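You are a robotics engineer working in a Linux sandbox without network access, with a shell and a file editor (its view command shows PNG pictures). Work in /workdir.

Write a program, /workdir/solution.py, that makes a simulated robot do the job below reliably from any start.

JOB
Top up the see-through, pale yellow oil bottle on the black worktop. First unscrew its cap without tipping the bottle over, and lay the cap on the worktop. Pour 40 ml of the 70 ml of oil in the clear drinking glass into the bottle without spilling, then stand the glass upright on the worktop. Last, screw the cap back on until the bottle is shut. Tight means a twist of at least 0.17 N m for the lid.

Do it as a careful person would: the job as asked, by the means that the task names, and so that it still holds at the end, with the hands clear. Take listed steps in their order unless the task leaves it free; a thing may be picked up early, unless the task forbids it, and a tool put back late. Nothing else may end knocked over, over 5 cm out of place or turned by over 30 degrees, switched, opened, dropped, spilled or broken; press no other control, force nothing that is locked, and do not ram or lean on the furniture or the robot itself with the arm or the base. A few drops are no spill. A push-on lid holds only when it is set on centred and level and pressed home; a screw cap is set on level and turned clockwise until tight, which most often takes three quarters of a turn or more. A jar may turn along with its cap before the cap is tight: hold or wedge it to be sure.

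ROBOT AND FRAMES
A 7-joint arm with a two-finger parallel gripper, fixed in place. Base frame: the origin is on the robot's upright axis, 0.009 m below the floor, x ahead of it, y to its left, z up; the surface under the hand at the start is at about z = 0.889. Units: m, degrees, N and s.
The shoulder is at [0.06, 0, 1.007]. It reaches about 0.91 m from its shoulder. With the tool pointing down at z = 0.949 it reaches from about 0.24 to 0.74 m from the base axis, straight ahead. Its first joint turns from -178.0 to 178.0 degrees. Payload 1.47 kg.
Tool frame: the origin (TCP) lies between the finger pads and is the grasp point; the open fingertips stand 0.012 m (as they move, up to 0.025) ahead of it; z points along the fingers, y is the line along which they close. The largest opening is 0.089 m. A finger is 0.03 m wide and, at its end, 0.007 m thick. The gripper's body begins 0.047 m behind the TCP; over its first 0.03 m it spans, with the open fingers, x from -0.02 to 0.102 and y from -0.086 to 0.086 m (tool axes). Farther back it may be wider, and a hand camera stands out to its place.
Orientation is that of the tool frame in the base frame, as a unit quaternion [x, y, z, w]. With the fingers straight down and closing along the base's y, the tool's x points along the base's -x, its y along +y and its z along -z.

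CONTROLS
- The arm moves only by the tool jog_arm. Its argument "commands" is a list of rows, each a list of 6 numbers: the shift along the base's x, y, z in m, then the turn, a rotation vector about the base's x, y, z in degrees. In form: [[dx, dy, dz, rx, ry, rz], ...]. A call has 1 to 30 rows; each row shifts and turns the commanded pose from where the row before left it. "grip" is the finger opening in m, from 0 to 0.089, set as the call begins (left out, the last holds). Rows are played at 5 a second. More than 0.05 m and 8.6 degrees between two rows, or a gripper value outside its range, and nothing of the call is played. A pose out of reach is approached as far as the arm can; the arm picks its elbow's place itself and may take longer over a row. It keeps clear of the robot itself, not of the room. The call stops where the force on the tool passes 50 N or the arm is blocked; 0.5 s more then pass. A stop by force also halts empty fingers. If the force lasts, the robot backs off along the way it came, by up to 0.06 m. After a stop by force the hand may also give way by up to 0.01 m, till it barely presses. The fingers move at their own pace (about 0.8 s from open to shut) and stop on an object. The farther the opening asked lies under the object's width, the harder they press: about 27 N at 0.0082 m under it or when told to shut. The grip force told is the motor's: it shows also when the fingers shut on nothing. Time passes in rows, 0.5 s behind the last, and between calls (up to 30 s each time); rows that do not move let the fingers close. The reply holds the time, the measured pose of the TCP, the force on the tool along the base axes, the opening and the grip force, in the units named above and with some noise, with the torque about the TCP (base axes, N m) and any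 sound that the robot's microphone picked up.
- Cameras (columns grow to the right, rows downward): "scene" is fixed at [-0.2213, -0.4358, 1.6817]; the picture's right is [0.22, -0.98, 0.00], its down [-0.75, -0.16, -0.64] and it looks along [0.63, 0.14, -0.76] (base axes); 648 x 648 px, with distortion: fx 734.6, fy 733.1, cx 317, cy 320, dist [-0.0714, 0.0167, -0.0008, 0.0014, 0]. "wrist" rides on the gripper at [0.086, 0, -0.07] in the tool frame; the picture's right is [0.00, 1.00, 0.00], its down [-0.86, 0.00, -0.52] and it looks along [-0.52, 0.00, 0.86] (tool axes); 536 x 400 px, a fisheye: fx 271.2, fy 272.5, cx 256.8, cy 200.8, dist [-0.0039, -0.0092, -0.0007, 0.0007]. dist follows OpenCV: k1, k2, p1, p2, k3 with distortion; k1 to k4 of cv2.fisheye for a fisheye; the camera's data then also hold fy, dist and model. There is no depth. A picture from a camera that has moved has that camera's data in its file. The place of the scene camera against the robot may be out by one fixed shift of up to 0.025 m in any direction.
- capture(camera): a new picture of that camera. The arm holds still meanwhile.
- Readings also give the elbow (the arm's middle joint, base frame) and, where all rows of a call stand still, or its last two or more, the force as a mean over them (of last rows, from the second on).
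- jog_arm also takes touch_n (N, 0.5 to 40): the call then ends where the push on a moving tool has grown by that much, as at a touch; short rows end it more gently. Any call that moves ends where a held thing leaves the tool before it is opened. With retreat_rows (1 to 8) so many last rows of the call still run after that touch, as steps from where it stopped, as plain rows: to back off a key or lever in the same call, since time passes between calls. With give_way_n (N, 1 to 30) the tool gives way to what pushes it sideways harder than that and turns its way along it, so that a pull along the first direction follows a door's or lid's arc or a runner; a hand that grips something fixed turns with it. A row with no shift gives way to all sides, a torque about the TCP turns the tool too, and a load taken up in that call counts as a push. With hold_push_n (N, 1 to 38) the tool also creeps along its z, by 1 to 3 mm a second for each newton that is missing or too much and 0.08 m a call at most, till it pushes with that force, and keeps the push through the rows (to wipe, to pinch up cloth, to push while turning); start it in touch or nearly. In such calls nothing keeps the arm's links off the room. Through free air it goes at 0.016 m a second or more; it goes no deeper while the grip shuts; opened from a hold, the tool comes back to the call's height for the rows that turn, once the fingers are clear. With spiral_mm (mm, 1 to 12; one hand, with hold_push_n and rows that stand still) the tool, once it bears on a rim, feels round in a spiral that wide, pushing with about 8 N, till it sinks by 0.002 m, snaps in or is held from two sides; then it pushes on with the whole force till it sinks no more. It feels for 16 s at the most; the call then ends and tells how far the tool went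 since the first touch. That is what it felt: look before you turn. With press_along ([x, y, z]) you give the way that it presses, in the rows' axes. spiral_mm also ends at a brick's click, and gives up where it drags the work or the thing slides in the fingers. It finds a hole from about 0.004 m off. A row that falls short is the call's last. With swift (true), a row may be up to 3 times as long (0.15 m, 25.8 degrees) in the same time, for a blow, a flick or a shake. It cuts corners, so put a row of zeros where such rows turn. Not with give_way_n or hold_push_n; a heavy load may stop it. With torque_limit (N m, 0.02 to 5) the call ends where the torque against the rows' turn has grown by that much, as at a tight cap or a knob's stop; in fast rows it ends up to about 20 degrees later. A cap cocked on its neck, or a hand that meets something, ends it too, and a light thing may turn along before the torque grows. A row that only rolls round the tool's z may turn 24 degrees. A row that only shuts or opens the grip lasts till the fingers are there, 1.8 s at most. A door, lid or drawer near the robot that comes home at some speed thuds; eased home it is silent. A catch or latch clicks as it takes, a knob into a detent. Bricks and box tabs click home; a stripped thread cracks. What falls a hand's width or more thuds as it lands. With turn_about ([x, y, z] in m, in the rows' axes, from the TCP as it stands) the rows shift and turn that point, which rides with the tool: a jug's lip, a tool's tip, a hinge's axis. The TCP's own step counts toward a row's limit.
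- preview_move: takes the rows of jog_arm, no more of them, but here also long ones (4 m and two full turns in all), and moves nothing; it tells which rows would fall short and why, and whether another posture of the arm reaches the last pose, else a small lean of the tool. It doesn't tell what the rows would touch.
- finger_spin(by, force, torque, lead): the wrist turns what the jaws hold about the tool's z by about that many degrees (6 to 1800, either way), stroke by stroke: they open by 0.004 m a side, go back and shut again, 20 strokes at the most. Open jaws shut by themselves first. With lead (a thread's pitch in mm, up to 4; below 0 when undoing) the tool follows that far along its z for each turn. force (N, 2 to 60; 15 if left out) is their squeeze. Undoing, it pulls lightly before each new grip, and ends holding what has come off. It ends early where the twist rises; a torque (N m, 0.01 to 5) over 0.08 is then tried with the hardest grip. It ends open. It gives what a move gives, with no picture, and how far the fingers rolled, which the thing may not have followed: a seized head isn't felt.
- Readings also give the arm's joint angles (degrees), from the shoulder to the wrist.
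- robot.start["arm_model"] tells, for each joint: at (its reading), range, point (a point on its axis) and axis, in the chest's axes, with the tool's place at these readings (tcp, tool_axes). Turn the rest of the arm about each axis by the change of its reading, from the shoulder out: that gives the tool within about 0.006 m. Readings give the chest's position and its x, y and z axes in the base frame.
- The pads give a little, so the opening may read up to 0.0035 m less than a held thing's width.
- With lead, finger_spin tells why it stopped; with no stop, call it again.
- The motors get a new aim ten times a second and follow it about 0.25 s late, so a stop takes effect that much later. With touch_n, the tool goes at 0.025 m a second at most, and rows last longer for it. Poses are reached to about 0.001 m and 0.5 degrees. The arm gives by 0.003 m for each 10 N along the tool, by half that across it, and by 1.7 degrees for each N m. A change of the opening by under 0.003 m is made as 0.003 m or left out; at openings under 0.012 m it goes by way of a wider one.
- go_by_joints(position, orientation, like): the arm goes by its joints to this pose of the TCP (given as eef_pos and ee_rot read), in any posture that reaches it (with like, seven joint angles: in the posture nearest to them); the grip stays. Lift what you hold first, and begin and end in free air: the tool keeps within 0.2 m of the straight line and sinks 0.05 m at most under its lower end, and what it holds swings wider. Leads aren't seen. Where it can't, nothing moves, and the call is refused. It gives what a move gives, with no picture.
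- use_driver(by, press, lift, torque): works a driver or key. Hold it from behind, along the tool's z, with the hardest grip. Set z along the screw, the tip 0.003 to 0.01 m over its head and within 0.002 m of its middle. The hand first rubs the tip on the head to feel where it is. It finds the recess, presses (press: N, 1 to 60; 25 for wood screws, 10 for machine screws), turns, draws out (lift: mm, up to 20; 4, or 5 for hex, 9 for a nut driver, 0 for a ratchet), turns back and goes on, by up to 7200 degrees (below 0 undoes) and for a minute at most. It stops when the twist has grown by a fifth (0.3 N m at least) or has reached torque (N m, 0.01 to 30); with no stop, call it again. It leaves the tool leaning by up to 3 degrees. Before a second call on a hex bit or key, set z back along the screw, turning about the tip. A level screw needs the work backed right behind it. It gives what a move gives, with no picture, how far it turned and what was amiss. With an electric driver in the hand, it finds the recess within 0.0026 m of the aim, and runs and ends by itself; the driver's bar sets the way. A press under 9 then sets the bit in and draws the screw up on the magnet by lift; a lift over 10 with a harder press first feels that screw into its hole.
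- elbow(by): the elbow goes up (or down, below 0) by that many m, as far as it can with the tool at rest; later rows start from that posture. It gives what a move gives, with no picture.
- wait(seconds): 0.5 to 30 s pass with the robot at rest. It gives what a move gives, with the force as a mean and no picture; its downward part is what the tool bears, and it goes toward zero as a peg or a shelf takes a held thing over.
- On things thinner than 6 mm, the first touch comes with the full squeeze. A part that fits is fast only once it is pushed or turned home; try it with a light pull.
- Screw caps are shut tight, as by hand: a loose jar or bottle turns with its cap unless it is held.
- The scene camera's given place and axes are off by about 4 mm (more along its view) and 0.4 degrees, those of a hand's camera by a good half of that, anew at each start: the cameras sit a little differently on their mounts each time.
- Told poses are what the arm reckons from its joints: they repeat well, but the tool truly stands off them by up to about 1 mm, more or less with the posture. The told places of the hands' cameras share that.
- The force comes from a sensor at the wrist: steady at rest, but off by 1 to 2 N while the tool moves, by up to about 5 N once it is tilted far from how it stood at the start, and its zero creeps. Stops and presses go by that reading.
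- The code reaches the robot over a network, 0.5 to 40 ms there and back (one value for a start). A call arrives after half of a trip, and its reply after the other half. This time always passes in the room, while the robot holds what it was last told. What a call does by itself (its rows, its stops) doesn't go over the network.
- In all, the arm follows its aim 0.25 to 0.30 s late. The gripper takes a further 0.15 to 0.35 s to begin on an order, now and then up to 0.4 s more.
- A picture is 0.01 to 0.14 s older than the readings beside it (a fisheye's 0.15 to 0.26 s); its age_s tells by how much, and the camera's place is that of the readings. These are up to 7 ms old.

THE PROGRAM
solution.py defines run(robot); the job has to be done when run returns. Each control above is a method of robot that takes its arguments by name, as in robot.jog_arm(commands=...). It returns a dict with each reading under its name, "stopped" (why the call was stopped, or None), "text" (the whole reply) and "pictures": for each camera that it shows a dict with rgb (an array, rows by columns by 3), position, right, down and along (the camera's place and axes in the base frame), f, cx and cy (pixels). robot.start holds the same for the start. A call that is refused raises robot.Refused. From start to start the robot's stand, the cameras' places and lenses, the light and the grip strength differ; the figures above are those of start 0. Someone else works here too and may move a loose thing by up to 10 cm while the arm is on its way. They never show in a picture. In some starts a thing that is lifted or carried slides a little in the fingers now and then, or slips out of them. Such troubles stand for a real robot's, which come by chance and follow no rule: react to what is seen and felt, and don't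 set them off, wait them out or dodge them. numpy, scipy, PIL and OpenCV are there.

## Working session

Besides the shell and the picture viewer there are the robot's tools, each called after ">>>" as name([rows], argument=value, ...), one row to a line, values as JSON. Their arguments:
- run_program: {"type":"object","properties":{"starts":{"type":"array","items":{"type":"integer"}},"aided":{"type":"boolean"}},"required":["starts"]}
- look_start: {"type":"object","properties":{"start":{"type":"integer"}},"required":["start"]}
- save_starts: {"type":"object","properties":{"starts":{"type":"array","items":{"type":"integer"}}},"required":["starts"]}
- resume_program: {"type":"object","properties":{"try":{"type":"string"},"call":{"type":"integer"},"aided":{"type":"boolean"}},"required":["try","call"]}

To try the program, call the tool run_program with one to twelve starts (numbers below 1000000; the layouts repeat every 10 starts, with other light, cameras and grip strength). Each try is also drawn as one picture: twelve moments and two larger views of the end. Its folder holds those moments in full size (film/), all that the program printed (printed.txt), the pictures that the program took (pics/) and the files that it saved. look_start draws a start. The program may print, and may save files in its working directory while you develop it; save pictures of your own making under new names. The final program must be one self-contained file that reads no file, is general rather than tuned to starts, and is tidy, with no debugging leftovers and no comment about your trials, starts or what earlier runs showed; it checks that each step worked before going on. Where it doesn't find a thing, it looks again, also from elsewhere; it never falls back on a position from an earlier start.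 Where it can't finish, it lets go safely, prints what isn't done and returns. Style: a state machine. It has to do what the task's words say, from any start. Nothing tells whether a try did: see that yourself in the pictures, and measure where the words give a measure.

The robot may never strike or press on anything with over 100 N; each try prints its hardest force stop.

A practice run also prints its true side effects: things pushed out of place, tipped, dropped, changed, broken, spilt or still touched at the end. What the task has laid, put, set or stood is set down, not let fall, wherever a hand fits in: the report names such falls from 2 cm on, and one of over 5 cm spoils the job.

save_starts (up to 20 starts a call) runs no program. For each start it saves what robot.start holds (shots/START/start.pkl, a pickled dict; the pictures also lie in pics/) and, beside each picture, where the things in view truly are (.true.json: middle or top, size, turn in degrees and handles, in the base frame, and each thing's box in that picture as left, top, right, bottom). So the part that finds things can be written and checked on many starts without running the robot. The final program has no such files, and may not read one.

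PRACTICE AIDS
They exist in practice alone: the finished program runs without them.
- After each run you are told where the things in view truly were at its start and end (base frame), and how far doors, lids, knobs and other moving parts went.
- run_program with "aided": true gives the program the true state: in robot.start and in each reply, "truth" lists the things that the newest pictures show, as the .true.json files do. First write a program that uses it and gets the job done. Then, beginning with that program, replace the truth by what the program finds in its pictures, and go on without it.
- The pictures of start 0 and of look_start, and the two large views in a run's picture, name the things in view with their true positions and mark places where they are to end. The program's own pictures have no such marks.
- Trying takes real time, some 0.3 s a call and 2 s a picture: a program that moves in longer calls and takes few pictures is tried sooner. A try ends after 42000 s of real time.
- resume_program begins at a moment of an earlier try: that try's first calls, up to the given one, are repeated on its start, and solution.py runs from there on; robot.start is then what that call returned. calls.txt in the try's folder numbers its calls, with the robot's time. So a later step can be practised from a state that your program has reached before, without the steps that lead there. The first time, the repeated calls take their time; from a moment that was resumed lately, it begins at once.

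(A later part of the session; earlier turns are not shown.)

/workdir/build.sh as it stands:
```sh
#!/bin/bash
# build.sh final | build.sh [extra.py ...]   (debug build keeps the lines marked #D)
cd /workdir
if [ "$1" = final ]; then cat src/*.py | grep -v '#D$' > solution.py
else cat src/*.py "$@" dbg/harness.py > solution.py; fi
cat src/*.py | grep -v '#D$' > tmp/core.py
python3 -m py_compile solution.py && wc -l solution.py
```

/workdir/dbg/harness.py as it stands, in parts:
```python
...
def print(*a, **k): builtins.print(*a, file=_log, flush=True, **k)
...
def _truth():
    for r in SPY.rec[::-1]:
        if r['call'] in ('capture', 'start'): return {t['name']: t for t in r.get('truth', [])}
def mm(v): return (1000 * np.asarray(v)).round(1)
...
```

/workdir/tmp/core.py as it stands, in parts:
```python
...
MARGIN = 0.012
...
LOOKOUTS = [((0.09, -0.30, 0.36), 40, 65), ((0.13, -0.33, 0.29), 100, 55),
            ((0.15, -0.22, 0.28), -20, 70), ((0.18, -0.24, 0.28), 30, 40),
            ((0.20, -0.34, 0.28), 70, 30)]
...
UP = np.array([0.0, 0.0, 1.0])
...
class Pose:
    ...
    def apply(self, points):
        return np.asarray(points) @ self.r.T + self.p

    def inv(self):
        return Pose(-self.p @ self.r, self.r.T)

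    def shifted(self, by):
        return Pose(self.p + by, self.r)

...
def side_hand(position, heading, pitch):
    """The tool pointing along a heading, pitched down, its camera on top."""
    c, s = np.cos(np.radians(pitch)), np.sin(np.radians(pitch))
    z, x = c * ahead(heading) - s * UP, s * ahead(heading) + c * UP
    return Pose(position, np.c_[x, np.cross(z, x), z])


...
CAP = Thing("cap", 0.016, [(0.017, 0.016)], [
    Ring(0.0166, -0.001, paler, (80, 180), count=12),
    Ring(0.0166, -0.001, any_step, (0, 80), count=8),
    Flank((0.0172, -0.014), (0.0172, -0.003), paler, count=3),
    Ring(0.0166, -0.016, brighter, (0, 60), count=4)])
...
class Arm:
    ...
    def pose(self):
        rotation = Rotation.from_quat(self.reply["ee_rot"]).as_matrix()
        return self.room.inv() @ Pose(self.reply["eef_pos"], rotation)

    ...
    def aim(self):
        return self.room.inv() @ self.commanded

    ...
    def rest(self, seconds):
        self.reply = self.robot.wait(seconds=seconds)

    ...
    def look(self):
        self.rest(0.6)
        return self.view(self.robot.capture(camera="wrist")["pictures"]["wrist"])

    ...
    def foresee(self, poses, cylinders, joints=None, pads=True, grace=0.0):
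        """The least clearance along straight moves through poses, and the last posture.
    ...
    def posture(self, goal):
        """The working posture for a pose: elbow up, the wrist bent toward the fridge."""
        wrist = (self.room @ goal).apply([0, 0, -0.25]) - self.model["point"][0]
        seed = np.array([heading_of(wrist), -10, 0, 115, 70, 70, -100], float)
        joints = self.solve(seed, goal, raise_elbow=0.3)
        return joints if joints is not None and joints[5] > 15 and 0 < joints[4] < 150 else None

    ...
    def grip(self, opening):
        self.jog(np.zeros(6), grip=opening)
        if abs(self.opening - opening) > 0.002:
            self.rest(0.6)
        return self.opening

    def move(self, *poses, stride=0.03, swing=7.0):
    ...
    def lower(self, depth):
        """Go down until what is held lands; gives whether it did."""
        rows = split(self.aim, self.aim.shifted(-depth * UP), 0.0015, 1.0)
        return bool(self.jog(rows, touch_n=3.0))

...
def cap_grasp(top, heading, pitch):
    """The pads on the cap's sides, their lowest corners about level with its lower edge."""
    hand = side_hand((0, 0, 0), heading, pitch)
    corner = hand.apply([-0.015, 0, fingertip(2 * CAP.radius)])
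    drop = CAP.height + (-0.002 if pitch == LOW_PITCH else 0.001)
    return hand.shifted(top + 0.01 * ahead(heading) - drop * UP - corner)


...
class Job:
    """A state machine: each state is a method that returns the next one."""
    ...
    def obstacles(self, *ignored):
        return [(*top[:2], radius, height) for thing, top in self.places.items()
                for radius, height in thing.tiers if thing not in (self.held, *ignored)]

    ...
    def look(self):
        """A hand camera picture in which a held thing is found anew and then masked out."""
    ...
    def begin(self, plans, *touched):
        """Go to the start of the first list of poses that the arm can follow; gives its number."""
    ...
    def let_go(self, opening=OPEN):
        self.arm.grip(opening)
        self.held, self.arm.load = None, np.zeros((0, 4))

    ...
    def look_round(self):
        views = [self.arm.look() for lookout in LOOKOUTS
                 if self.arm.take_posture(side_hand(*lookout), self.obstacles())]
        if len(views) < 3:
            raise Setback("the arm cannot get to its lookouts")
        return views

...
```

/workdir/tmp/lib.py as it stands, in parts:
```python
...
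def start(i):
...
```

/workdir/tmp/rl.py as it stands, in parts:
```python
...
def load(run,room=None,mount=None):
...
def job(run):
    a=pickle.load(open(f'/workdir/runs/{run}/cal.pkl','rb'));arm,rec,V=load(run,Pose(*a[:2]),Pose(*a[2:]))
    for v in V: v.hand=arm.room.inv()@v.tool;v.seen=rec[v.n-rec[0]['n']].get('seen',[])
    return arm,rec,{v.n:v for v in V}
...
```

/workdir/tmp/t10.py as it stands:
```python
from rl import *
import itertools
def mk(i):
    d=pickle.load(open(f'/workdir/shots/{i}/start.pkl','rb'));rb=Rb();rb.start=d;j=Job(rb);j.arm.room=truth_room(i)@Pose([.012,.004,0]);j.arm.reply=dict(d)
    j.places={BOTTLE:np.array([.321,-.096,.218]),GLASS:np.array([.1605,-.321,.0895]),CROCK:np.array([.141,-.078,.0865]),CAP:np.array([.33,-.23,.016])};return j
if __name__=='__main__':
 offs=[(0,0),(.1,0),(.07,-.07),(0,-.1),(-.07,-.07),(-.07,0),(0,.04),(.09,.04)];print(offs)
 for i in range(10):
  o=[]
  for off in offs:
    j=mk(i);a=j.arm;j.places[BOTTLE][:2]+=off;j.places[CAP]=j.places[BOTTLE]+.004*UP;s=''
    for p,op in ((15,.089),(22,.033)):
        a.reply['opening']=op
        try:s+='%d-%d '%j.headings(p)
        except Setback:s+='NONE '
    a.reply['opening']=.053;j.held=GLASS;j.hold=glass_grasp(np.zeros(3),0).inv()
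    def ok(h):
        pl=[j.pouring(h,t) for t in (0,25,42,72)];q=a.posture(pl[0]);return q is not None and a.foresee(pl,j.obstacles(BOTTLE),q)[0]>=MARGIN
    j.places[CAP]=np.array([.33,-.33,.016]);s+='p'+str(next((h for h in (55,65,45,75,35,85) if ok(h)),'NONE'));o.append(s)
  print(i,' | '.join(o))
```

>>> run_program(starts=[100,101,102,103,104,105,106,107,108,109])

```text
start 100: the program ran to its end; ended at 643 s after 463 calls; force stops 0; side effects: none; picture: runs/023_start100/film.png
truly, at the start (base frame, m): olive oil bottle middle [0.419, 0.543, 0.993], turned 39.0 degrees; table glass middle [0.435, 0.268, 0.929], turned 39.0 degrees; end worktop top [0.483, 0.309, 0.884], turned -51.0 degrees; souvenir magnet middle [0.011, 0.474, 1.281], turned -51.0 degrees; calendar magnet middle [0.006, 0.48, 1.187], turned -51.0 degrees; village magnet middle [-0.005, 0.493, 1.442], turned -51.0 degrees; round magnet middle [-0.051, 0.548, 1.247], turned -51.0 degrees; palm magnet middle [-0.056, 0.558, 1.331], turned -51.0 degrees; round magnet middle [-0.057, 0.555, 1.188], turned -51.0 degrees; lid middle [0.419, 0.543, 1.098], turned 39.0 degrees; wooden lid middle [0.266, 0.446, 0.973], turned 39.0 degrees; salt crock middle [0.266, 0.446, 0.922], turned 39.0 degrees
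truly, at the end (base frame, m): olive oil bottle middle [0.422, 0.547, 0.993], turned 40.0 degrees; table glass middle [0.435, 0.264, 0.929], turned 41.0 degrees; end worktop top [0.483, 0.309, 0.884], turned -51.0 degrees; lid middle [0.422, 0.547, 1.098], turned 107.0 degrees; wooden lid middle [0.266, 0.446, 0.973], turned 39.0 degrees; salt crock middle [0.266, 0.446, 0.922], turned 39.0 degrees; kitchen top drawer middle [0.434, 0.385, 0.773], slid to 0.0 (shut 0.0, open 0.405)
truly, parts that move: kitchen top drawer slides from 0 (shut) to 405 (open) mm: 0 at the start, 0 to 0 on the way, 0 at the end; kitchen upper drawer slides from 0 (shut) to 405 (open) mm: 0 at the start, 0 to 0 on the way, 0 at the end; kitchen lower drawer slides from 0 (shut) to 405 (open) mm: 0 at the start, 0 to 0 on the way, 0 at the end

start 101: the program ran to its end; ended at 683 s after 483 calls; force stops 0; side effects: none; picture: runs/023_start101/film.png
truly, at the start (base frame, m): olive oil bottle middle [0.627, 0.128, 0.988], turned -3.0 degrees; table glass middle [0.455, -0.088, 0.924], turned -3.0 degrees; end worktop top [0.518, -0.09, 0.879], turned -93.0 degrees; souvenir magnet middle [0.275, 0.348, 1.275], turned -93.0 degrees; lid middle [0.627, 0.128, 1.092], turned -3.0 degrees; wooden lid middle [0.448, 0.157, 0.968], turned -3.0 degrees
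truly, at the end (base frame, m): olive oil bottle middle [0.627, 0.133, 0.988], turned -33.0 degrees; table glass middle [0.455, -0.085, 0.924], turned -2.0 degrees; end worktop top [0.518, -0.09, 0.879], turned -93.0 degrees; lid middle [0.627, 0.133, 1.092], turned 55.0 degrees; wooden lid middle [0.448, 0.157, 0.968], turned -3.0 degrees; salt crock middle [0.448, 0.157, 0.916], turned -3.0 degrees; kitchen top drawer middle [0.532, 0.0, 0.767], slid to 0.0 (shut 0.0, open 0.405)
truly, parts that move: kitchen top drawer slides from 0 (shut) to 405 (open) mm: 0 at the start, 0 to 0 on the way, 0 at the end; kitchen upper drawer slides from 0 (shut) to 405 (open) mm: 0 at the start, 0 to 0 on the way, 0 at the end; kitchen lower drawer slides from 0 (shut) to 405 (open) mm: 0 at the start, 0 to 0 on the way, 0 at the end

start 102: the program ran to its end; ended at 688 s after 490 calls; force stops 0; side effects: none; picture: runs/023_start102/film.png
truly, at the start (base frame, m): olive oil bottle middle [0.287, 0.586, 0.985], turned 46.0 degrees; table glass middle [0.339, 0.315, 0.921], turned 46.0 degrees; end worktop top [0.381, 0.362, 0.876], turned -44.0 degrees; calendar magnet middle [-0.114, 0.467, 1.178], turned -44.0 degrees; wooden lid middle [0.148, 0.469, 0.965], turned 46.0 degrees; lid middle [0.287, 0.586, 1.089], turned 46.0 degrees; salt crock middle [0.148, 0.469, 0.913], turned 46.0 degrees
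truly, at the end (base frame, m): olive oil bottle middle [0.28, 0.594, 0.985], turned 15.0 degrees; table glass middle [0.338, 0.311, 0.921], turned 47.0 degrees; end worktop top [0.381, 0.362, 0.876], turned -44.0 degrees; lid middle [0.28, 0.594, 1.089], turned 89.0 degrees; wooden lid middle [0.148, 0.469, 0.965], turned 46.0 degrees; salt crock middle [0.148, 0.469, 0.913], turned 46.0 degrees; kitchen top drawer middle [0.322, 0.43, 0.765], slid to 0.0 (shut 0.0, open 0.405)
truly, parts that move: kitchen top drawer slides from 0 (shut) to 405 (open) mm: 0 at the start, 0 to 0 on the way, 0 at the end; kitchen upper drawer slides from 0 (shut) to 405 (open) mm: 0 at the start, 0 to 0 on the way, 0 at the end; kitchen lower drawer slides from 0 (shut) to 405 (open) mm: 0 at the start, 0 to 0 on the way, 0 at the end

start 103: the program ran to its end; ended at 521 s after 341 calls; force stops 0; side effects: none; picture: runs/023_start103/film.png
truly, at the start (base frame, m): olive oil bottle middle [0.641, -0.301, 0.988], turned -42.0 degrees; table glass middle [0.372, -0.363, 0.924], turned -42.0 degrees; end worktop top [0.42, -0.403, 0.879], turned -132.0 degrees; souvenir magnet middle [0.504, 0.09, 1.276], turned -132.0 degrees; calendar magnet middle [0.509, 0.096, 1.182], turned -132.0 degrees; village magnet middle [0.52, 0.109, 1.437], turned -132.0 degrees; round magnet middle [0.567, 0.164, 1.242], turned -132.0 degrees; palm magnet middle [0.575, 0.171, 1.326], turned -132.0 degrees; round magnet middle [0.573, 0.171, 1.183], turned -132.0 degrees; round magnet middle [0.608, 0.21, 1.233], turned -132.0 degrees; flower magnet middle [0.657, 0.263, 1.318], turned -132.0 degrees; flower magnet middle [0.66, 0.265, 1.228], turned -132.0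 degrees; freezer door middle [0.68, 0.243, 1.386], turned to 0.0 degrees (shut 0.0, open 110.0); flower magnet middle [0.658, 0.263, 1.17], turned -132.0 degrees
truly, at the end (base frame, m): olive oil bottle middle [0.643, -0.303, 0.988], turned -36.0 degrees; table glass middle [0.372, -0.365, 0.924], turned -41.0 degrees; end worktop top [0.42, -0.403, 0.879], turned -132.0 degrees; lid middle [0.565, -0.311, 0.887], turned -171.0 degrees; wooden lid middle [0.519, -0.166, 0.968], turned -42.0 degrees; salt crock middle [0.519, -0.166, 0.917], turned -42.0 degrees; kitchen top drawer middle [0.486, -0.342, 0.768], slid to 0.0 (shut 0.0, open 0.405)
truly, parts that move: freezer door turns from 0 (shut) to 110 (open) degrees: 0 at the start, 0 to 0 on the way, 0 at the end; kitchen top drawer slides from 0 (shut) to 405 (open) mm: 0 at the start, 0 to 0 on the way, 0 at the end; kitchen upper drawer slides from 0 (shut) to 405 (open) mm: 0 at the start, 0 to 0 on the way, 0 at the end; kitchen lower drawer slides from 0 (shut) to 405 (open) mm: 0 at the start, 0 to 0 on the way, 0 at the end

start 104: the program ran to its end; ended at 668 s after 474 calls; force stops 0; side effects: none; picture: runs/023_start104/film.png
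truly, at the start (base frame, m): olive oil bottle middle [0.393, 0.501, 0.995], turned 39.0 degrees; table glass middle [0.408, 0.225, 0.931], turned 39.0 degrees; end worktop top [0.456, 0.266, 0.886], turned -51.0 degrees; souvenir magnet middle [-0.016, 0.432, 1.283], turned -51.0 degrees; calendar magnet middle [-0.02, 0.438, 1.189], turned -51.0 degrees; round magnet middle [-0.078, 0.506, 1.249], turned -51.0 degrees; lid middle [0.393, 0.501, 1.1], turned 39.0 degrees; wooden lid middle [0.24, 0.404, 0.975], turned 39.0 degrees; palm magnet middle [-0.083, 0.516, 1.333], turned -51.0 degrees; round magnet middle [-0.084, 0.513, 1.19], turned -51.0 degrees; salt crock middle [0.24, 0.404, 0.924], turned 39.0 degrees; round magnet middle [-0.117, 0.555, 1.24], turned -51.0 degrees
truly, at the end (base frame, m): olive oil bottle middle [0.395, 0.505, 0.995], turned 38.0 degrees; table glass middle [0.403, 0.228, 0.931], turned 42.0 degrees; end worktop top [0.456, 0.266, 0.886], turned -51.0 degrees; lid middle [0.395, 0.505, 1.1], turned 122.0 degrees; wooden lid middle [0.24, 0.404, 0.975], turned 39.0 degrees; salt crock middle [0.24, 0.404, 0.924], turned 39.0 degrees; kitchen top drawer middle [0.407, 0.342, 0.775], slid to 0.0 (shut 0.0, open 0.405)
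truly, parts that move: kitchen top drawer slides from 0 (shut) to 405 (open) mm: 0 at the start, 0 to 0 on the way, 0 at the end; kitchen upper drawer slides from 0 (shut) to 405 (open) mm: 0 at the start, 0 to 0 on the way, 0 at the end; kitchen lower drawer slides from 0 (shut) to 405 (open) mm: 0 at the start, 0 to 0 on the way, 0 at the end

start 105: the program ran to its end; ended at 761 s after 542 calls; force stops 0; side effects: none; picture: runs/023_start105/film.png
truly, at the start (base frame, m): olive oil bottle middle [0.249, 0.594, 0.984], turned 51.0 degrees; table glass middle [0.324, 0.328, 0.92], turned 51.0 degrees; end worktop top [0.362, 0.378, 0.875], turned -39.0 degrees; souvenir magnet middle [-0.135, 0.437, 1.271], turned -39.0 degrees; calendar magnet middle [-0.141, 0.441, 1.177], turned -39.0 degrees; round magnet middle [-0.219, 0.501, 1.178], turned -39.0 degrees; wooden lid middle [0.12, 0.466, 0.964], turned 51.0 degrees; lid middle [0.249, 0.594, 1.088], turned 51.0 degrees; salt crock middle [0.12, 0.466, 0.912], turned 51.0 degrees; freezer door middle [-0.296, 0.605, 1.382], turned to 0.0 degrees (shut 0.0, open 110.0)
truly, at the end (base frame, m): olive oil bottle middle [0.242, 0.6, 0.984], turned -47.0 degrees; table glass middle [0.324, 0.322, 0.92], turned 52.0 degrees; end worktop top [0.362, 0.378, 0.875], turned -39.0 degrees; lid middle [0.242, 0.6, 1.088], turned 28.0 degrees; wooden lid middle [0.12, 0.466, 0.964], turned 51.0 degrees; salt crock middle [0.12, 0.466, 0.912], turned 51.0 degrees; kitchen top drawer middle [0.297, 0.442, 0.764], slid to 0.0 (shut 0.0, open 0.405)
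truly, parts that move: freezer door turns from 0 (shut) to 110 (open) degrees: 0 at the start, 0 to 0 on the way, 0 at the end; kitchen top drawer slides from 0 (shut) to 405 (open) mm: 0 at the start, 0 to 0 on the way, 0 at the end; kitchen upper drawer slides from 0 (shut) to 405 (open) mm: 0 at the start, 0 to 0 on the way, 0 at the end; kitchen lower drawer slides from 0 (shut) to 405 (open) mm: 0 at the start, 0 to 0 on the way, 0 at the end

start 106: the program ran to its end; ended at 676 s after 482 calls; force stops 0; side effects: none; picture: runs/023_start106/film.png
truly, at the start (base frame, m): olive oil bottle middle [0.302, 0.63, 0.988], turned 48.0 degrees; table glass middle [0.364, 0.36, 0.924], turned 48.0 degrees; end worktop top [0.405, 0.409, 0.879], turned -42.0 degrees
truly, at the end (base frame, m): olive oil bottle middle [0.301, 0.628, 0.988], turned 30.0 degrees; table glass middle [0.361, 0.357, 0.924], turned 49.0 degrees; end worktop top [0.405, 0.409, 0.879], turned -42.0 degrees; lid middle [0.301, 0.628, 1.093], turned 110.0 degrees; wooden lid middle [0.168, 0.508, 0.968], turned 48.0 degrees; salt crock middle [0.168, 0.508, 0.917], turned 48.0 degrees; kitchen top drawer middle [0.343, 0.475, 0.768], slid to 0.0 (shut 0.0, open 0.405)
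truly, parts that move: kitchen top drawer slides from 0 (shut) to 405 (open) mm: 0 at the start, 0 to 0 on the way, 0 at the end; kitchen upper drawer slides from 0 (shut) to 405 (open) mm: 0 at the start, 0 to 0 on the way, 0 at the end; kitchen lower drawer slides from 0 (shut) to 405 (open) mm: 0 at the start, 0 to 0 on the way, 0 at the end

start 107: the program ran to its end; ended at 783 s after 525 calls; force stops 0; side effects: none; picture: runs/023_start107/film.png
truly, at the start (base frame, m): olive oil bottle middle [0.345, 0.545, 0.982], turned 44.0 degrees; table glass middle [0.387, 0.272, 0.919], turned 44.0 degrees; end worktop top [0.431, 0.317, 0.874], turned -46.0 degrees
truly, at the end (base frame, m): olive oil bottle middle [0.343, 0.542, 0.982], turned 46.0 degrees; table glass middle [0.38, 0.279, 0.919], turned 47.0 degrees; end worktop top [0.431, 0.317, 0.874], turned -46.0 degrees; lid middle [0.343, 0.542, 1.087], turned 116.0 degrees; wooden lid middle [0.202, 0.434, 0.963], turned 44.0 degrees; salt crock middle [0.202, 0.434, 0.911], turned 44.0 degrees; kitchen top drawer middle [0.374, 0.388, 0.762], slid to 0.0 (shut 0.0, open 0.405)
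truly, parts that move: kitchen top drawer slides from 0 (shut) to 405 (open) mm: 0 at the start, 0 to 0 on the way, 0 at the end; kitchen upper drawer slides from 0 (shut) to 405 (open) mm: 0 at the start, 0 to 0 on the way, 0 at the end; kitchen lower drawer slides from 0 (shut) to 405 (open) mm: 0 at the start, 0 to 0 on the way, 0 at the end

start 108: the program ran to its end; ended at 657 s after 471 calls; force stops 0; side effects: none; picture: runs/023_start108/film.png
truly, at the start (base frame, m): olive oil bottle middle [0.253, 0.545, 0.987], turned 50.0 degrees; table glass middle [0.323, 0.278, 0.923], turned 50.0 degrees; end worktop top [0.362, 0.328, 0.878], turned -40.0 degrees; souvenir magnet middle [-0.133, 0.396, 1.275], turned -40.0 degrees; calendar magnet middle [-0.139, 0.4, 1.181], turned -40.0 degrees; lid middle [0.253, 0.545, 1.092], turned 50.0 degrees; wooden lid middle [0.122, 0.42, 0.967], turned 50.0 degrees; salt crock middle [0.122, 0.42, 0.916], turned 50.0 degrees
truly, at the end (base frame, m): olive oil bottle middle [0.255, 0.546, 0.987], turned 50.0 degrees; table glass middle [0.324, 0.278, 0.923], turned 50.0 degrees; end worktop top [0.362, 0.328, 0.878], turned -40.0 degrees; lid middle [0.255, 0.546, 1.092], turned 129.0 degrees; wooden lid middle [0.122, 0.42, 0.967], turned 50.0 degrees; salt crock middle [0.122, 0.42, 0.916], turned 50.0 degrees; kitchen top drawer middle [0.299, 0.392, 0.767], slid to 0.0 (shut 0.0, open 0.405)
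truly, parts that move: kitchen top drawer slides from 0 (shut) to 405 (open) mm: 0 at the start, 0 to 0 on the way, 0 at the end; kitchen upper drawer slides from 0 (shut) to 405 (open) mm: 0 at the start, 0 to 0 on the way, 0 at the end; kitchen lower drawer slides from 0 (shut) to 405 (open) mm: 0 at the start, 0 to 0 on the way, 0 at the end

start 109: the program ran to its end; ended at 643 s after 464 calls; force stops 0; side effects: none; picture: runs/023_start109/film.png
truly, at the start (base frame, m): olive oil bottle middle [0.328, 0.542, 0.988], turned 46.0 degrees; table glass middle [0.38, 0.271, 0.924], turned 46.0 degrees; end worktop top [0.422, 0.318, 0.879], turned -44.0 degrees; lid middle [0.328, 0.542, 1.093], turned 46.0 degrees; wooden lid middle [0.189, 0.426, 0.968], turned 46.0 degrees; calendar magnet middle [-0.073, 0.424, 1.182], turned -44.0 degrees; salt crock middle [0.189, 0.426, 0.917], turned 46.0 degrees
truly, at the end (base frame, m): olive oil bottle middle [0.329, 0.547, 0.988], turned 48.0 degrees; table glass middle [0.374, 0.274, 0.924], turned 48.0 degrees; end worktop top [0.422, 0.318, 0.879], turned -44.0 degrees; lid middle [0.329, 0.547, 1.093], turned 125.0 degrees; wooden lid middle [0.189, 0.426, 0.968], turned 46.0 degrees; salt crock middle [0.189, 0.426, 0.917], turned 46.0 degrees; kitchen top drawer middle [0.363, 0.387, 0.768], slid to 0.0 (shut 0.0, open 0.405)
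truly, parts that move: kitchen top drawer slides from 0 (shut) to 405 (open) mm: 0 at the start, 0 to 0 on the way, 0 at the end; kitchen upper drawer slides from 0 (shut) to 405 (open) mm: 0 at the start, 0 to 0 on the way, 0 at the end; kitchen lower drawer slides from 0 (shut) to 405 (open) mm: 0 at the start, 0 to 0 on the way, 0 at the end
```

```bash
cd /workdir && tmp/brief.sh 10
```

```text
== 023_start100
[survey@0] [loosen@21] 0.11/36 -0.02/22 -0.02/22 0.04/22 0.02/22 -0.01/22 [lift_cap@190] [lay_cap@211] slid@221 [reach_glass@227] [gauge@233] oil 70.2 [lift_glass@239] slid@247 [pour@247] slid@251 slid@268 [stand_glass@289] slid@292 [gauge@295] oil 31.3 [take_cap@302] [seat_cap@319] slid@322 slid@328 landed[-0.0011 0.324 -0.0944 0.2243] [tighten@333] -0.07/22 0.02/22 0.02/22 -0.00/22 0.38/34 [withdraw@458] <The bottle is shut, with 39 ml poured in.> <calls 463 clock None cpu 34>
   min score@call/max err@call: seen bottle 0.45@254/0@325; seen glass 0.62@298/0@301; seen crock 0.6@21/0@21; seen cap 0.4@335/0@438; held cap 0.61@213/0@328; held glass 0.5@288/0@292
== 023_start101
[survey@0] [loosen@18] 0.06/36 0.05/22 0.11/22 0.02/22 0.01/22 0.02/22 [lift_cap@185] [lay_cap@206] [reach_glass@219] [gauge@225] oil 70.7 [lift_glass@231] slid@239 [pour@239] slid@251 [stand_glass@281] [gauge@287] oil 29.7 [take_cap@294] [seat_cap@311] slid@317 landed[-0.0011 0.3225 -0.0941 0.2238] [tighten@325] 0.03/22 -0.01/22 0.00/22 0.03/22 0.16/34 0.28/34 [withdraw@477] <The bottle is shut, with 41 ml poured in.> <calls 482 clock None cpu 40>
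   min score@call/max err@call: seen bottle 0.46@245/0@317; seen glass 0.61@231/0@293; seen crock 0.59@18/0@18; seen cap 0.52@18/0@456; held cap 0.65@208/0@320; held glass 0.45@279/0@284
== 023_start102
[survey@0] [loosen@21] 0.04/36 0.07/22 0.00/22 0.02/22 0.04/22 -0.02/22 [lift_cap@187] [lay_cap@208] [reach_glass@223] [gauge@229] oil 70.0 [lift_glass@235] [pour@243] [stand_glass@285] [gauge@291] oil 28.2 [take_cap@298] [seat_cap@315] landed[-0.0002 0.3178 -0.0922 0.2246] [tighten@329] 0.04/22 0.01/22 -0.01/22 0.00/22 0.23/34 0.29/34 [withdraw@485] <The bottle is shut, with 42 ml poured in.> <calls 490 clock None cpu 41>
   min score@call/max err@call: seen bottle 0.43@250/0@321; seen glass 0.66@294/0@297; seen crock 0.6@21/0@21; seen cap 0.46@21/0@464; held cap 0.61@210/0@324; held glass 0.44@284/0@288
== 023_start103
[survey@0] [loosen@21] 0.08/36 0.04/22 0.03/22 -0.02/22 0.05/22 -0.02/22 [lift_cap@186] [lay_cap@207] <!! call 212 jog_arm stopped: stopped in row 6: the held thing left the tool; the commanded pose is now the measured one> <lay_cap: stopped in row 6: the held thing left the tool; the commanded pose is now the measured one> [recover@212] [reach_glass@230] [gauge@235] oil 70.2 [lift_glass@241] [pour@249] slid@258 [stand_glass@290] [gauge@296] oil 28.7 [take_cap@303] <take_cap: there is no clear way for the arm> [recover@304] [take_cap@322] <take_cap: there is no clear way for the arm> [recover@323] [take_cap@340] <take_cap: there is no clear way for the arm> <calls 341 clock 520.7 cpu 69>
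   min score@call/max err@call: seen bottle 0.51@255/0@340; seen glass 0.66@238/0@340; seen crock 0.61@230/0@340; seen cap 0.51@21/0@340; held cap 0.63@209/0@209; held glass 0.48@289/0@293
== 023_start104
[survey@0] [loosen@21] 0.07/36 0.09/22 0.03/22 0.09/22 -0.03/22 0.02/22 [lift_cap@194] [lay_cap@215] [reach_glass@233] [gauge@239] oil 70.7 [lift_glass@245] slid@253 [pour@253] slid@263 [stand_glass@295] slid@298 [gauge@301] oil 31.5 [take_cap@308] [seat_cap@325] landed[ 0.0009 0.3272 -0.0994 0.2247] [tighten@339] 0.02/22 0.02/22 0.04/22 0.01/22 0.32/34 [withdraw@469] <The bottle is shut, with 39 ml poured in.> <calls 474 clock None cpu 45>
   min score@call/max err@call: seen bottle 0.45@260/0@331; seen glass 0.61@242/0@307; seen crock 0.62@21/0@21; seen cap 0.46@21/0@449; held cap 0.66@328/0@334; held glass 0.51@294/0@298
== 023_start105
[survey@0] [loosen@21] 0.02/36 0.00/22 -0.11/22 0.04/22 -0.10/22 0.07/22 [lift_cap@185] [lay_cap@206] [reach_glass@225] [gauge@231] oil 70.9 [lift_glass@237] [pour@245] [stand_glass@286] [gauge@292] oil 31.8 [take_cap@299] [seat_cap@316] landed[-0.0004 0.3235 -0.0915 0.2246] [tighten@330] -0.01/22 0.01/22 0.02/22 -0.01/22 0.11/34 0.21/34 0.21/34 0.30/34 [withdraw@537] <The bottle is shut, with 39 ml poured in.> <calls 542 clock None cpu 41>
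   min score@call/max err@call: seen bottle 0.43@251/0@322; seen glass 0.65@295/0@298; seen crock 0.6@21/0@21; seen cap 0.48@21/0@514; held cap 0.59@208/0@325; held glass 0.45@285/0@289
== 023_start106
[survey@0] [loosen@18] 0.07/36 0.05/22 -0.01/22 0.02/22 -0.03/22 0.00/22 [lift_cap@182] [lay_cap@203] [reach_glass@219] [gauge@225] oil 70.5 [lift_glass@231] [pour@239] slid@243 [stand_glass@281] [gauge@287] oil 28.9 [take_cap@294] [seat_cap@311] slid@321 landed[-0.001 0.3222 -0.0987 0.2242] [tighten@326] -0.00/22 0.01/22 -0.02/22 0.07/22 0.21/34 0.25/34 [withdraw@477] <The bottle is shut, with 42 ml poured in.> <calls 482 clock None cpu 36>
   min score@call/max err@call: seen bottle 0.49@246/0@318; seen glass 0.62@228/0@293; seen crock 0.61@18/0@18; seen cap 0.49@18/0@455; held cap 0.62@318/0@321; held glass 0.47@280/0@284
== 023_start107
[survey@0] [loosen@21] 0.07/36 -0.06/22 0.01/22 0.04/22 0.09/22 0.00/22 [lift_cap@182] [lay_cap@203] [reach_glass@219] [gauge@225] oil 70.5 [lift_glass@231] [pour@239] <felt slide 263> <felt slide 271> slid@274 [stand_glass@292] slid@295 [gauge@298] oil 36.1 [lift_glass@304] [pour@312] slid@325 [stand_glass@342] slid@345 [gauge@348] oil 28.5 [take_cap@355] [seat_cap@372] landed[-0.0007 0.3249 -0.1015 0.2244] [tighten@386] 0.02/22 -0.03/22 -0.01/22 -0.01/22 0.32/34 [withdraw@520] <The bottle is shut, with 42 ml poured in.> <calls 525 clock None cpu 64>
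   min score@call/max err@call: seen bottle 0.45@246/0@378; seen glass 0.55@351/0@354; seen crock 0.59@21/0@21; seen cap 0.49@21/0@498; held cap 0.61@205/0@381; held glass 0.47@290/0@345
== 023_start108
[survey@0] [loosen@21] 0.06/36 0.04/22 -0.01/22 0.03/22 -0.01/22 -0.00/22 [lift_cap@195] [lay_cap@216] slid@218 [reach_glass@234] [gauge@241] oil 71.3 [lift_glass@247] slid@255 [pour@255] [stand_glass@297] [gauge@303] oil 29.2 [take_cap@310] [seat_cap@327] landed[ 0.0001 0.3228 -0.0962 0.2246] [tighten@341] 0.01/22 -0.00/22 -0.03/22 -0.02/22 0.30/34 [withdraw@466] <The bottle is shut, with 42 ml poured in.> <calls 471 clock None cpu 40>
   min score@call/max err@call: seen bottle 0.44@262/0@333; seen glass 0.49@244/0@309; seen crock 0.6@21/0@21; seen cap 0.48@21/0@446; held cap 0.66@218/0@336; held glass 0.46@296/0@300
== 023_start109
[survey@0] [loosen@21] 0.05/36 0.03/22 0.03/22 0.02/22 0.02/22 0.01/22 [lift_cap@188] [lay_cap@209] slid@211 [reach_glass@228] [gauge@234] oil 70.0 [lift_glass@240] [pour@248] slid@254 [stand_glass@289] [gauge@295] oil 29.8 [take_cap@302] [seat_cap@319] landed[ 0.0002 0.3225 -0.1006 0.2248] [tighten@333] 0.02/22 0.03/22 -0.03/22 0.02/22 0.35/34 [withdraw@459] <The bottle is shut, with 40 ml poured in.> <calls 464 clock None cpu 46>
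   min score@call/max err@call: seen bottle 0.42@254/0@325; seen glass 0.64@237/0@301; seen crock 0.6@21/0@21; seen cap 0.47@21/0@439; held cap 0.64@211/0@328; held glass 0.5@251/0@292
```

View /workdir/runs/023_start103/film.png

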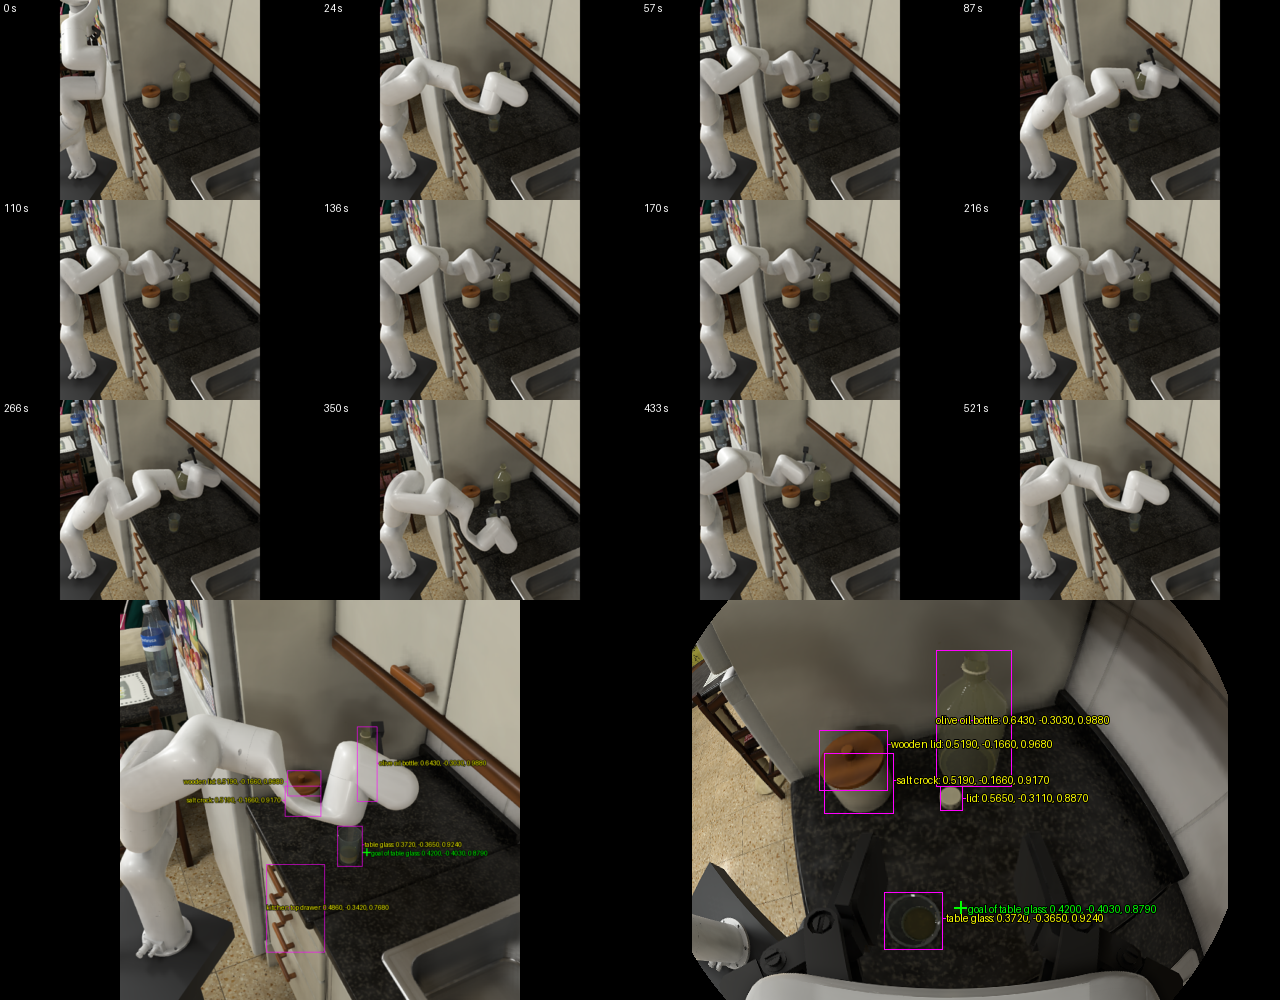

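```bash
cd /workdir; awk '/lift_cap/,/reach_glass/' runs/023_start103/log.txt | cut -c1-200; ls runs/023_start103/pics | sed -n 20,50p | tr '\n' ' '; cat tmp/rl.py
```

```text
[lift_cap] call 186 t 269.5 wall 524
   188 seen cap [323.1 -97.5 224. ] s0.66 
   191 seen cap [323.1 -97.4 224. ] s0.64 
   198 seen cap [324.3 -97.7 224. ] s0.65 
   201 lift 0.01 p [ 318.5 -107.2  232.6] F [-0.1  0.  -0. ] Mz 0.04 op 0.0332 J [ -70.   14.   30.  104.   82.   53. -111.]
   204 lift 0.26 p [ 318.8 -107.2  238.8] F [-0.   0.  -0.3] Mz 0.06 op 0.0332 J [ -70.   14.   30.  103.   82.   53. -110.]
   207 lift 0.105 p [ 318.7 -107.6  254.2] F [-0.1  0.2 -0.1] Mz 0.03 op 0.0332 J [ -69.   13.   29.  102.   81.   54. -108.]
[lay_cap] call 207 t 291.1 wall 566
   209 held cap [-1.8 -0.4 11.6] s0.63 
   !! call 212 jog_arm stopped: stopped in row 6: the held thing left the tool; the commanded pose is now the measured one
lay_cap: stopped in row 6: the held thing left the tool; the commanded pose is now the measured one
[recover] call 212 t 297.7 wall 580
   230 seen bottle [322.2 -98.7 218. ] s0.67 
   230 seen glass [ 160.6 -323.4   89.5] s0.78 
   230 seen crock [140.4 -82.7  86.5] s0.61 
   230 seen cap [ 268.4 -156.4   16. ] s0.87 
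[reach_glass] call 230 t 320.8 wall 620
024_wrist.png 028_wrist.json 028_wrist.png 031_wrist.json 031_wrist.png 035_wrist.json 035_wrist.png 074_wrist.json 074_wrist.png 078_wrist.json 078_wrist.png 105_wrist.json 105_wrist.png 108_wrist.json 108_wrist.png 134_wrist.json 134_wrist.png 137_wrist.json 137_wrist.png 163_wrist.json 163_wrist.png 167_wrist.json 167_wrist.png 191_wrist.json 191_wrist.png 194_wrist.json 194_wrist.png 220_wrist.json 220_wrist.png 223_wrist.json 223_wrist.png from core import *
import lib,pickle,glob,time,sys,os
np.set_printoptions(precision=4,suppress=True,linewidth=220)
class Rb: pass
Pose.tilt = property(lambda s: float(np.degrees(np.arccos(np.clip(s.r[2, 2], -1, 1)))))
def truth_room(i):
    d,T,o,R=lib.start(i%10)
    g=np.array(T['table glass']['centre'])-o
    return Pose(o,turn((heading_of(g)-heading_of([-.1605,-.2247]))*UP))@Pose([-.333,.092,0])
def load(run,room=None,mount=None):
    d='/workdir/runs/'+run;rec=pickle.load(open(d+'/rec.pkl','rb'));rb=Rb();rb.start=rec[0];arm=Arm(rb)
    arm.room=room or truth_room(int(run.split('start')[1]));arm.mount=mount or Pose();V=[]
    F=sorted(glob.glob(d+'/pics/*_wrist.png'),key=lambda f:int(f.split('/')[-1].split('_')[0]))
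    F=F[len(F)-sum(r['call']=='capture' and r['args']['camera']=='wrist' for r in rec):]
    for r in rec:
        if r['call']=='capture' and r['args']['camera']=='wrist':
            f=F.pop(0)
            v=arm.view(lib.loadpic(f));v.tag=r['tag'];v.n=r['n'];v.tool=arm.room@arm.pose;v.opening=arm.opening;v.truth={t['name']:t for t in r.get('truth',[])};V.append(v)
        elif 'eef_pos' in r: arm.reply=r
    return arm,rec,V
def draw(v,P,size=450,g=1.6,pad=20):
    P=[v.project(p) if p.shape[-1]==3 else p[p[:,0]!=0] for p in P];A=np.vstack(P)
    mid=(A.max(0)+A.min(0))/2;s=size/((A.max(0)-A.min(0)).max()+pad)
    x,y=np.meshgrid(np.arange(size),np.arange(size));im=np.clip(g*cv2.remap(v.rgb,((x-size/2)/s+mid[0]).astype('f'),((y-size/2)/s+mid[1]).astype('f'),cv2.INTER_CUBIC),0,255).astype(np.uint8)
    for k,p in enumerate(P):
        for q in (p-mid)*s+size/2: cv2.circle(im,tuple(np.round(q).astype(int)),1,[(255,0,0),(0,255,255),(255,0,255),(0,0,255)][k%4],-1)
    return im
def rings(c,L,n=10): return [np.array([c[0],c[1],z])+r*ahead(np.arange(0,360,float(n))) for r,z in L]
def sheet(L,n,f='a.png'):
    L=list(L)
    while len(L)%n:L.append(L[0]*0)
    cv2.imwrite('/workdir/tmp/'+f,np.vstack([np.hstack(L[i:i+n]) for i in range(0,len(L),n)])[...,::-1])
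def cal(run,n=6):
    arm,rec,V=load(run);f=f'/workdir/runs/{run}/cal.pkl';f='/workdir/tmp/cal_'+run+'.pkl'
    if not os.path.exists(f):
        rm,m=calibrate(V[:n],arm.room);pickle.dump((rm.p,rm.r,m.p,m.r),open(f,'wb'))
    a=pickle.load(open(f,'rb'));arm.room=Pose(*a[:2]);arm.mount=Pose(*a[2:])
    for v in V:v.place(arm.room,arm.mount);v.hand=arm.room.inv()@v.tool
    return arm,rec,V
def job(run):
    a=pickle.load(open(f'/workdir/runs/{run}/cal.pkl','rb'));arm,rec,V=load(run,Pose(*a[:2]),Pose(*a[2:]))
    for v in V: v.hand=arm.room.inv()@v.tool;v.seen=rec[v.n-rec[0]['n']].get('seen',[])
    return arm,rec,{v.n:v for v in V}
def true_top(arm,v,name,h):
    return arm.room.inv().apply(v.truth[name]['centre'])+h/2*UP
def show(v,sh,p,size=430,g=1.5): return draw(v,[outline(v,e,p.p[None],p.r[None,:,2])[0] for e in sh],size,g)
A=lambda a,b,s=.1:np.arange(a,b,s)/1000
def scan(V,mk,c,rs,zs):
    S=np.array([likeness(V,[mk(r)],np.array([[c[0],c[1],z] for z in zs]),np.tile(UP,(len(zs),1))) for r in rs])
    i,j=np.unravel_index(S.argmax(),S.shape);return f'({1000*rs[i]:.1f},{1000*zs[j]:.1f} s{S.max():.2f})'
```

```bash
cd /workdir/tmp && cat > q1.py <<'E'
from rl import *
arm,rec,V=job('023_start103')
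for r in rec[208:216]:
    if 'eef_pos' in r:
        arm.reply=r;print(r['n'],r['call'],r['clock'],arm.pose.p,round(arm.pose.heading),r['opening'],r['grip_force'],len(r['args'].get('commands',[])),r.get('sound'),r['stopped'])
print(rec[212]['text'])
E
python3 q1.py
cat > q2.py <<'E'
from rl import *
for s in range(100,110):
    rec=pickle.load(open(f'../runs/023_start{s}/rec.pkl','rb'))
    d=[np.array(b['moment'])-a['moment'] for a,b in zip(rec,rec[1:]) if a['call']==b['call']=='wait']
    f=[np.array(b['ft_force'])-a['ft_force'] for a,b in zip(rec,rec[1:]) if a['call']==b['call']=='wait']
    print(s,len(d),np.std(d,0)/1.414,np.std(f,0)/1.414)
print([r for r in rec if r['call']=='wait'][20]['text'])
E
python3 q2.py
```

```text
208 wait 292.2 [ 0.3187 -0.1076  0.2542] 60 0.0332 27.2 0 None None
210 jog_arm 293.1 [ 0.3187 -0.1076  0.2542] 60 0.0332 27.7 1 None None
211 jog_arm 295.9 [ 0.2503 -0.2425  0.2306] 76 0.0332 27.0 11 None None
212 jog_arm 297.7 [ 0.3263 -0.2425  0.2305] 75 0.006 2.0 6 None stopped in row 6: the held thing left the tool; the commanded pose is now the measured one
213 jog_arm 299.5 [ 0.3262 -0.2426  0.2304] 75 0.0884 0.0 1 None None
214 jog_arm 301.2 [ 0.3077 -0.3105  0.2308] 75 0.0884 0.1 6 None None
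215 jog_arm 303.6 [ 0.1999 -0.3402  0.2796] 70 0.0884 0.1 9 None None
clock: 297.7
eef_pos: [0.5483, -0.4129, 1.1109]
ee_rot: [0.796, 0.235, 0.535, -0.159]
ft_force: [0.0, -0.4, 0.8]
moment: [-0.05, 0.1, 0.04]
opening: 0.006
grip_force: 2.0
joint angles: [-76.3, 30.8, 22.8, 76.3, 57.4, 81.2, -102.5]
elbow: [0.125, -0.1811, 1.2341]
joints allow a turn about the tool's z of: [280.0, -70.0]
chest position: [-0.0001, -0.0002, 1.0069]
chest axes: [[1.0, 0.0, 0.0], [0.0, 1.0, 0.0], [0.0, 0.0, 1.0]]
heard: thud
stopped in row 6: the held thing left the tool; the commanded pose is now the measured one
100 56 [0.0078 0.0057 0.0093] [0.0625 0.07   0.0681]
101 60 [0.0141 0.0087 0.0161] [0.1231 0.0842 0.1028]
102 60 [0.007  0.0057 0.0084] [0.0532 0.0729 0.0582]
103 36 [0.0059 0.0114 0.0088] [0.0622 0.0596 0.0562]
104 56 [0.0095 0.0062 0.0102] [0.0913 0.0794 0.0754]
105 68 [0.0085 0.0047 0.0086] [0.0572 0.0972 0.073 ]
106 60 [0.0084 0.0092 0.0109] [0.0725 0.0923 0.0562]
107 60 [0.0072 0.0053 0.008 ] [0.0545 0.0647 0.0428]
108 56 [0.0159 0.0129 0.02  ] [0.1392 0.1582 0.1122]
109 56 [0.0064 0.0053 0.0088] [0.0526 0.0604 0.0482]
clock: 96.5
eef_pos: [0.3257, 0.5343, 1.1053]
ee_rot: [0.624, 0.49, 0.479, -0.376]
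ft_force: [1.5, -0.8, -0.4]
mean force: [1.47, -0.88, -0.35]
moment: [0.08, 0.03, 0.22]
opening: 0.0598
grip_force: 0.0
joint angles: [8.8, -9.8, 52.3, 123.4, 128.5, 21.8, -126.9]
elbow: [0.0349, 0.038, 1.301]
chest position: [0.0001, -0.0002, 1.0069]
chest axes: [[1.0, 0.0, 0.0], [0.0, 1.0, 0.0], [0.0, 0.0, 1.0]]
```

```bash
cd /workdir/tmp && cat resume.py && cat > q3.py <<'E'
from t10 import *
# which spots/headings allow pitch 22..112 at the cap
for i in (0,1,2,3,6):
    j=mk(i);a=j.arm;a.reply['opening']=.05;o=[]
    for spot in ((.33,-.23),(.30,-.26),(.27,-.23),(.33,-.30)):
        ok=[]
        for h in range(-180,180,15):
            pl=[cap_grasp(np.r_[spot,.016+.012],h,p) for p in (22,67,112)]
            q=a.posture(pl[0]) 
            if q is not None and a.foresee(pl,j.obstacles(CAP),q)[0]>=MARGIN: ok.append(h)
        o.append(f'{spot}:{ok}')
    print(i,*o)
E
python3 q3.py; python3 -c "
import pickle;print(pickle.load(open('/workdir/shots/0/start.pkl','rb'))['arm_model']['range'])"
```

```text
# resume.py RUN CALL [state] -> writes tmp/resume_state.py (pass to build.sh)
import sys,pickle,base64
S=pickle.load(open(f'/workdir/runs/{sys.argv[1]}/states.pkl','rb'));s=list(S[int(sys.argv[2])])
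if len(sys.argv)>3:s[1]=sys.argv[3]
open('/workdir/tmp/resume_state.py','w').write(f"\nRESUME={base64.b64encode(pickle.dumps(s))!r}\n");print(s[:2])
0 (0.33, -0.23):[] (0.3, -0.26):[] (0.27, -0.23):[] (0.33, -0.3):[60]
1 (0.33, -0.23):[] (0.3, -0.26):[] (0.27, -0.23):[] (0.33, -0.3):[45, 60]
2 (0.33, -0.23):[] (0.3, -0.26):[] (0.27, -0.23):[] (0.33, -0.3):[45, 60]
3 (0.33, -0.23):[] (0.3, -0.26):[] (0.27, -0.23):[] (0.33, -0.3):[]
6 (0.33, -0.23):[] (0.3, -0.26):[] (0.27, -0.23):[] (0.33, -0.3):[]
[[-175.0, 175.0], [-116.0, 118.0], [-175.0, 175.0], [-3.0, 181.0], [-175.0, 175.0], [-95.0, 178.0], [-175.0, 175.0]]
```

```bash
cd /workdir/tmp && cat > q3.py <<'E'
from t10 import *
for i in (0,1,3,6):
    j=mk(i);a=j.arm;a.reply['opening']=.045;print('start',i)
    for y in (-.22,-.28,-.34,-.39):
      o=[]
      for x in (.25,.30,.35,.40):
        ok=[]
        for h in range(-60,120,15):
            pl=[cap_grasp(np.r_[x,y,.016+.012],h,p) for p in (22,67)]+[side_hand((x,y,.037),h,105)]
            q=a.posture(pl[0]) 
            if q is not None and a.foresee(pl,j.obstacles(CAP),q)[0]>=MARGIN: ok.append(h)
        o.append(f'{x}:{ok}')
      print('  ',y,*o)
E
time python3 q3.py
```

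```text
start 0
   -0.22 0.25:[] 0.3:[] 0.35:[] 0.4:[]
   -0.28 0.25:[] 0.3:[60] 0.35:[60, 75] 0.4:[]
   -0.34 0.25:[] 0.3:[45, 60, 75, 90] 0.35:[60, 75] 0.4:[]
   -0.39 0.25:[90] 0.3:[15, 30, 45, 60, 75] 0.35:[60] 0.4:[]
start 1
   -0.22 0.25:[] 0.3:[] 0.35:[] 0.4:[60, 75]
   -0.28 0.25:[] 0.3:[60, 105] 0.35:[45, 60, 75] 0.4:[30, 45, 60, 75, 90]
   -0.34 0.25:[] 0.3:[45, 60, 75, 90, 105] 0.35:[30, 45, 60, 75, 90] 0.4:[15, 30, 45, 60, 75, 90]
   -0.39 0.25:[90, 105] 0.3:[15, 30, 45, 60, 75, 90, 105] 0.35:[15, 30, 45, 60, 75] 0.4:[30, 45, 60, 75]
start 3
   -0.22 0.25:[] 0.3:[] 0.35:[] 0.4:[]
   -0.28 0.25:[] 0.3:[60] 0.35:[60, 75] 0.4:[]
   -0.34 0.25:[] 0.3:[45, 60, 75, 90] 0.35:[60, 75] 0.4:[]
   -0.39 0.25:[90] 0.3:[15, 30, 45, 60, 75] 0.35:[60, 75] 0.4:[]
start 6
   -0.22 0.25:[] 0.3:[] 0.35:[] 0.4:[]
   -0.28 0.25:[] 0.3:[60, 105] 0.35:[60, 75] 0.4:[]
   -0.34 0.25:[] 0.3:[45, 60, 75, 90, 105] 0.35:[60, 75, 90] 0.4:[]
   -0.39 0.25:[90, 105] 0.3:[15, 30, 45, 60, 75, 90] 0.35:[60, 75] 0.4:[]
real	0m7.252s
user	0m7.382s
sys	0m0.040s
```

```bash
cd /workdir && cat > dbg/x4.py <<'E'

def lay_cap(self):
    arm = self.arm; H = 65
    def truth():
        arm.look(); t = _truth().get('lid'); c = arm.room.inv().apply(t['centre']); print('   cap', SPY.n, mm(c), t); return c
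    def hand(c, p): return side_hand(c, H, p) @ Pose([0.003, 0, -0.012])
    def tour():
        arm.move(arm.aim.shifted(0.05 * UP), stride=0.01); truth()
        self.begin([side_hand(*lookout)] for lookout in LOOKOUTS[::-1]); self.look_round(); print('tour done', SPY.n)
    c = np.array([.33, -.33, .04])
    self.begin([[hand(c + .03 * UP, 22)]])
    arm.move(hand(c, 105), swing=4)
    print(arm.lower(0.03), arm.pose.p)
    self.let_go(0.045); arm.rest(1); c = truth(); self.places[CAP] = c.copy()
    tour()
    self.begin([[hand(c + .06 * UP, 22)]]); c = truth()
    arm.move(hand(c + .003 * UP, 22), stride=.006); truth()
    print(arm.grip(0.0)); truth()
    arm.move(hand(c + .02 * UP, 22), hand(c + .015 * UP, 108), stride=.006, swing=4)
    print(arm.lower(0.035), arm.pose.p); truth()
    self.let_go(0.045); arm.rest(1); c = truth()
    tour()
    self.begin([[hand(c + .07 * UP, 22)]]); c = truth()
    arm.move(hand(c + .015 * UP, 22), stride=.006); truth()
Job.lay_cap = lay_cap
E
(cd tmp; python3 resume.py 023_start102 208); ./build.sh tmp/resume_state.py dbg/x4.py
```

```text
[208, 'lay_cap']
1465 solution.py
```

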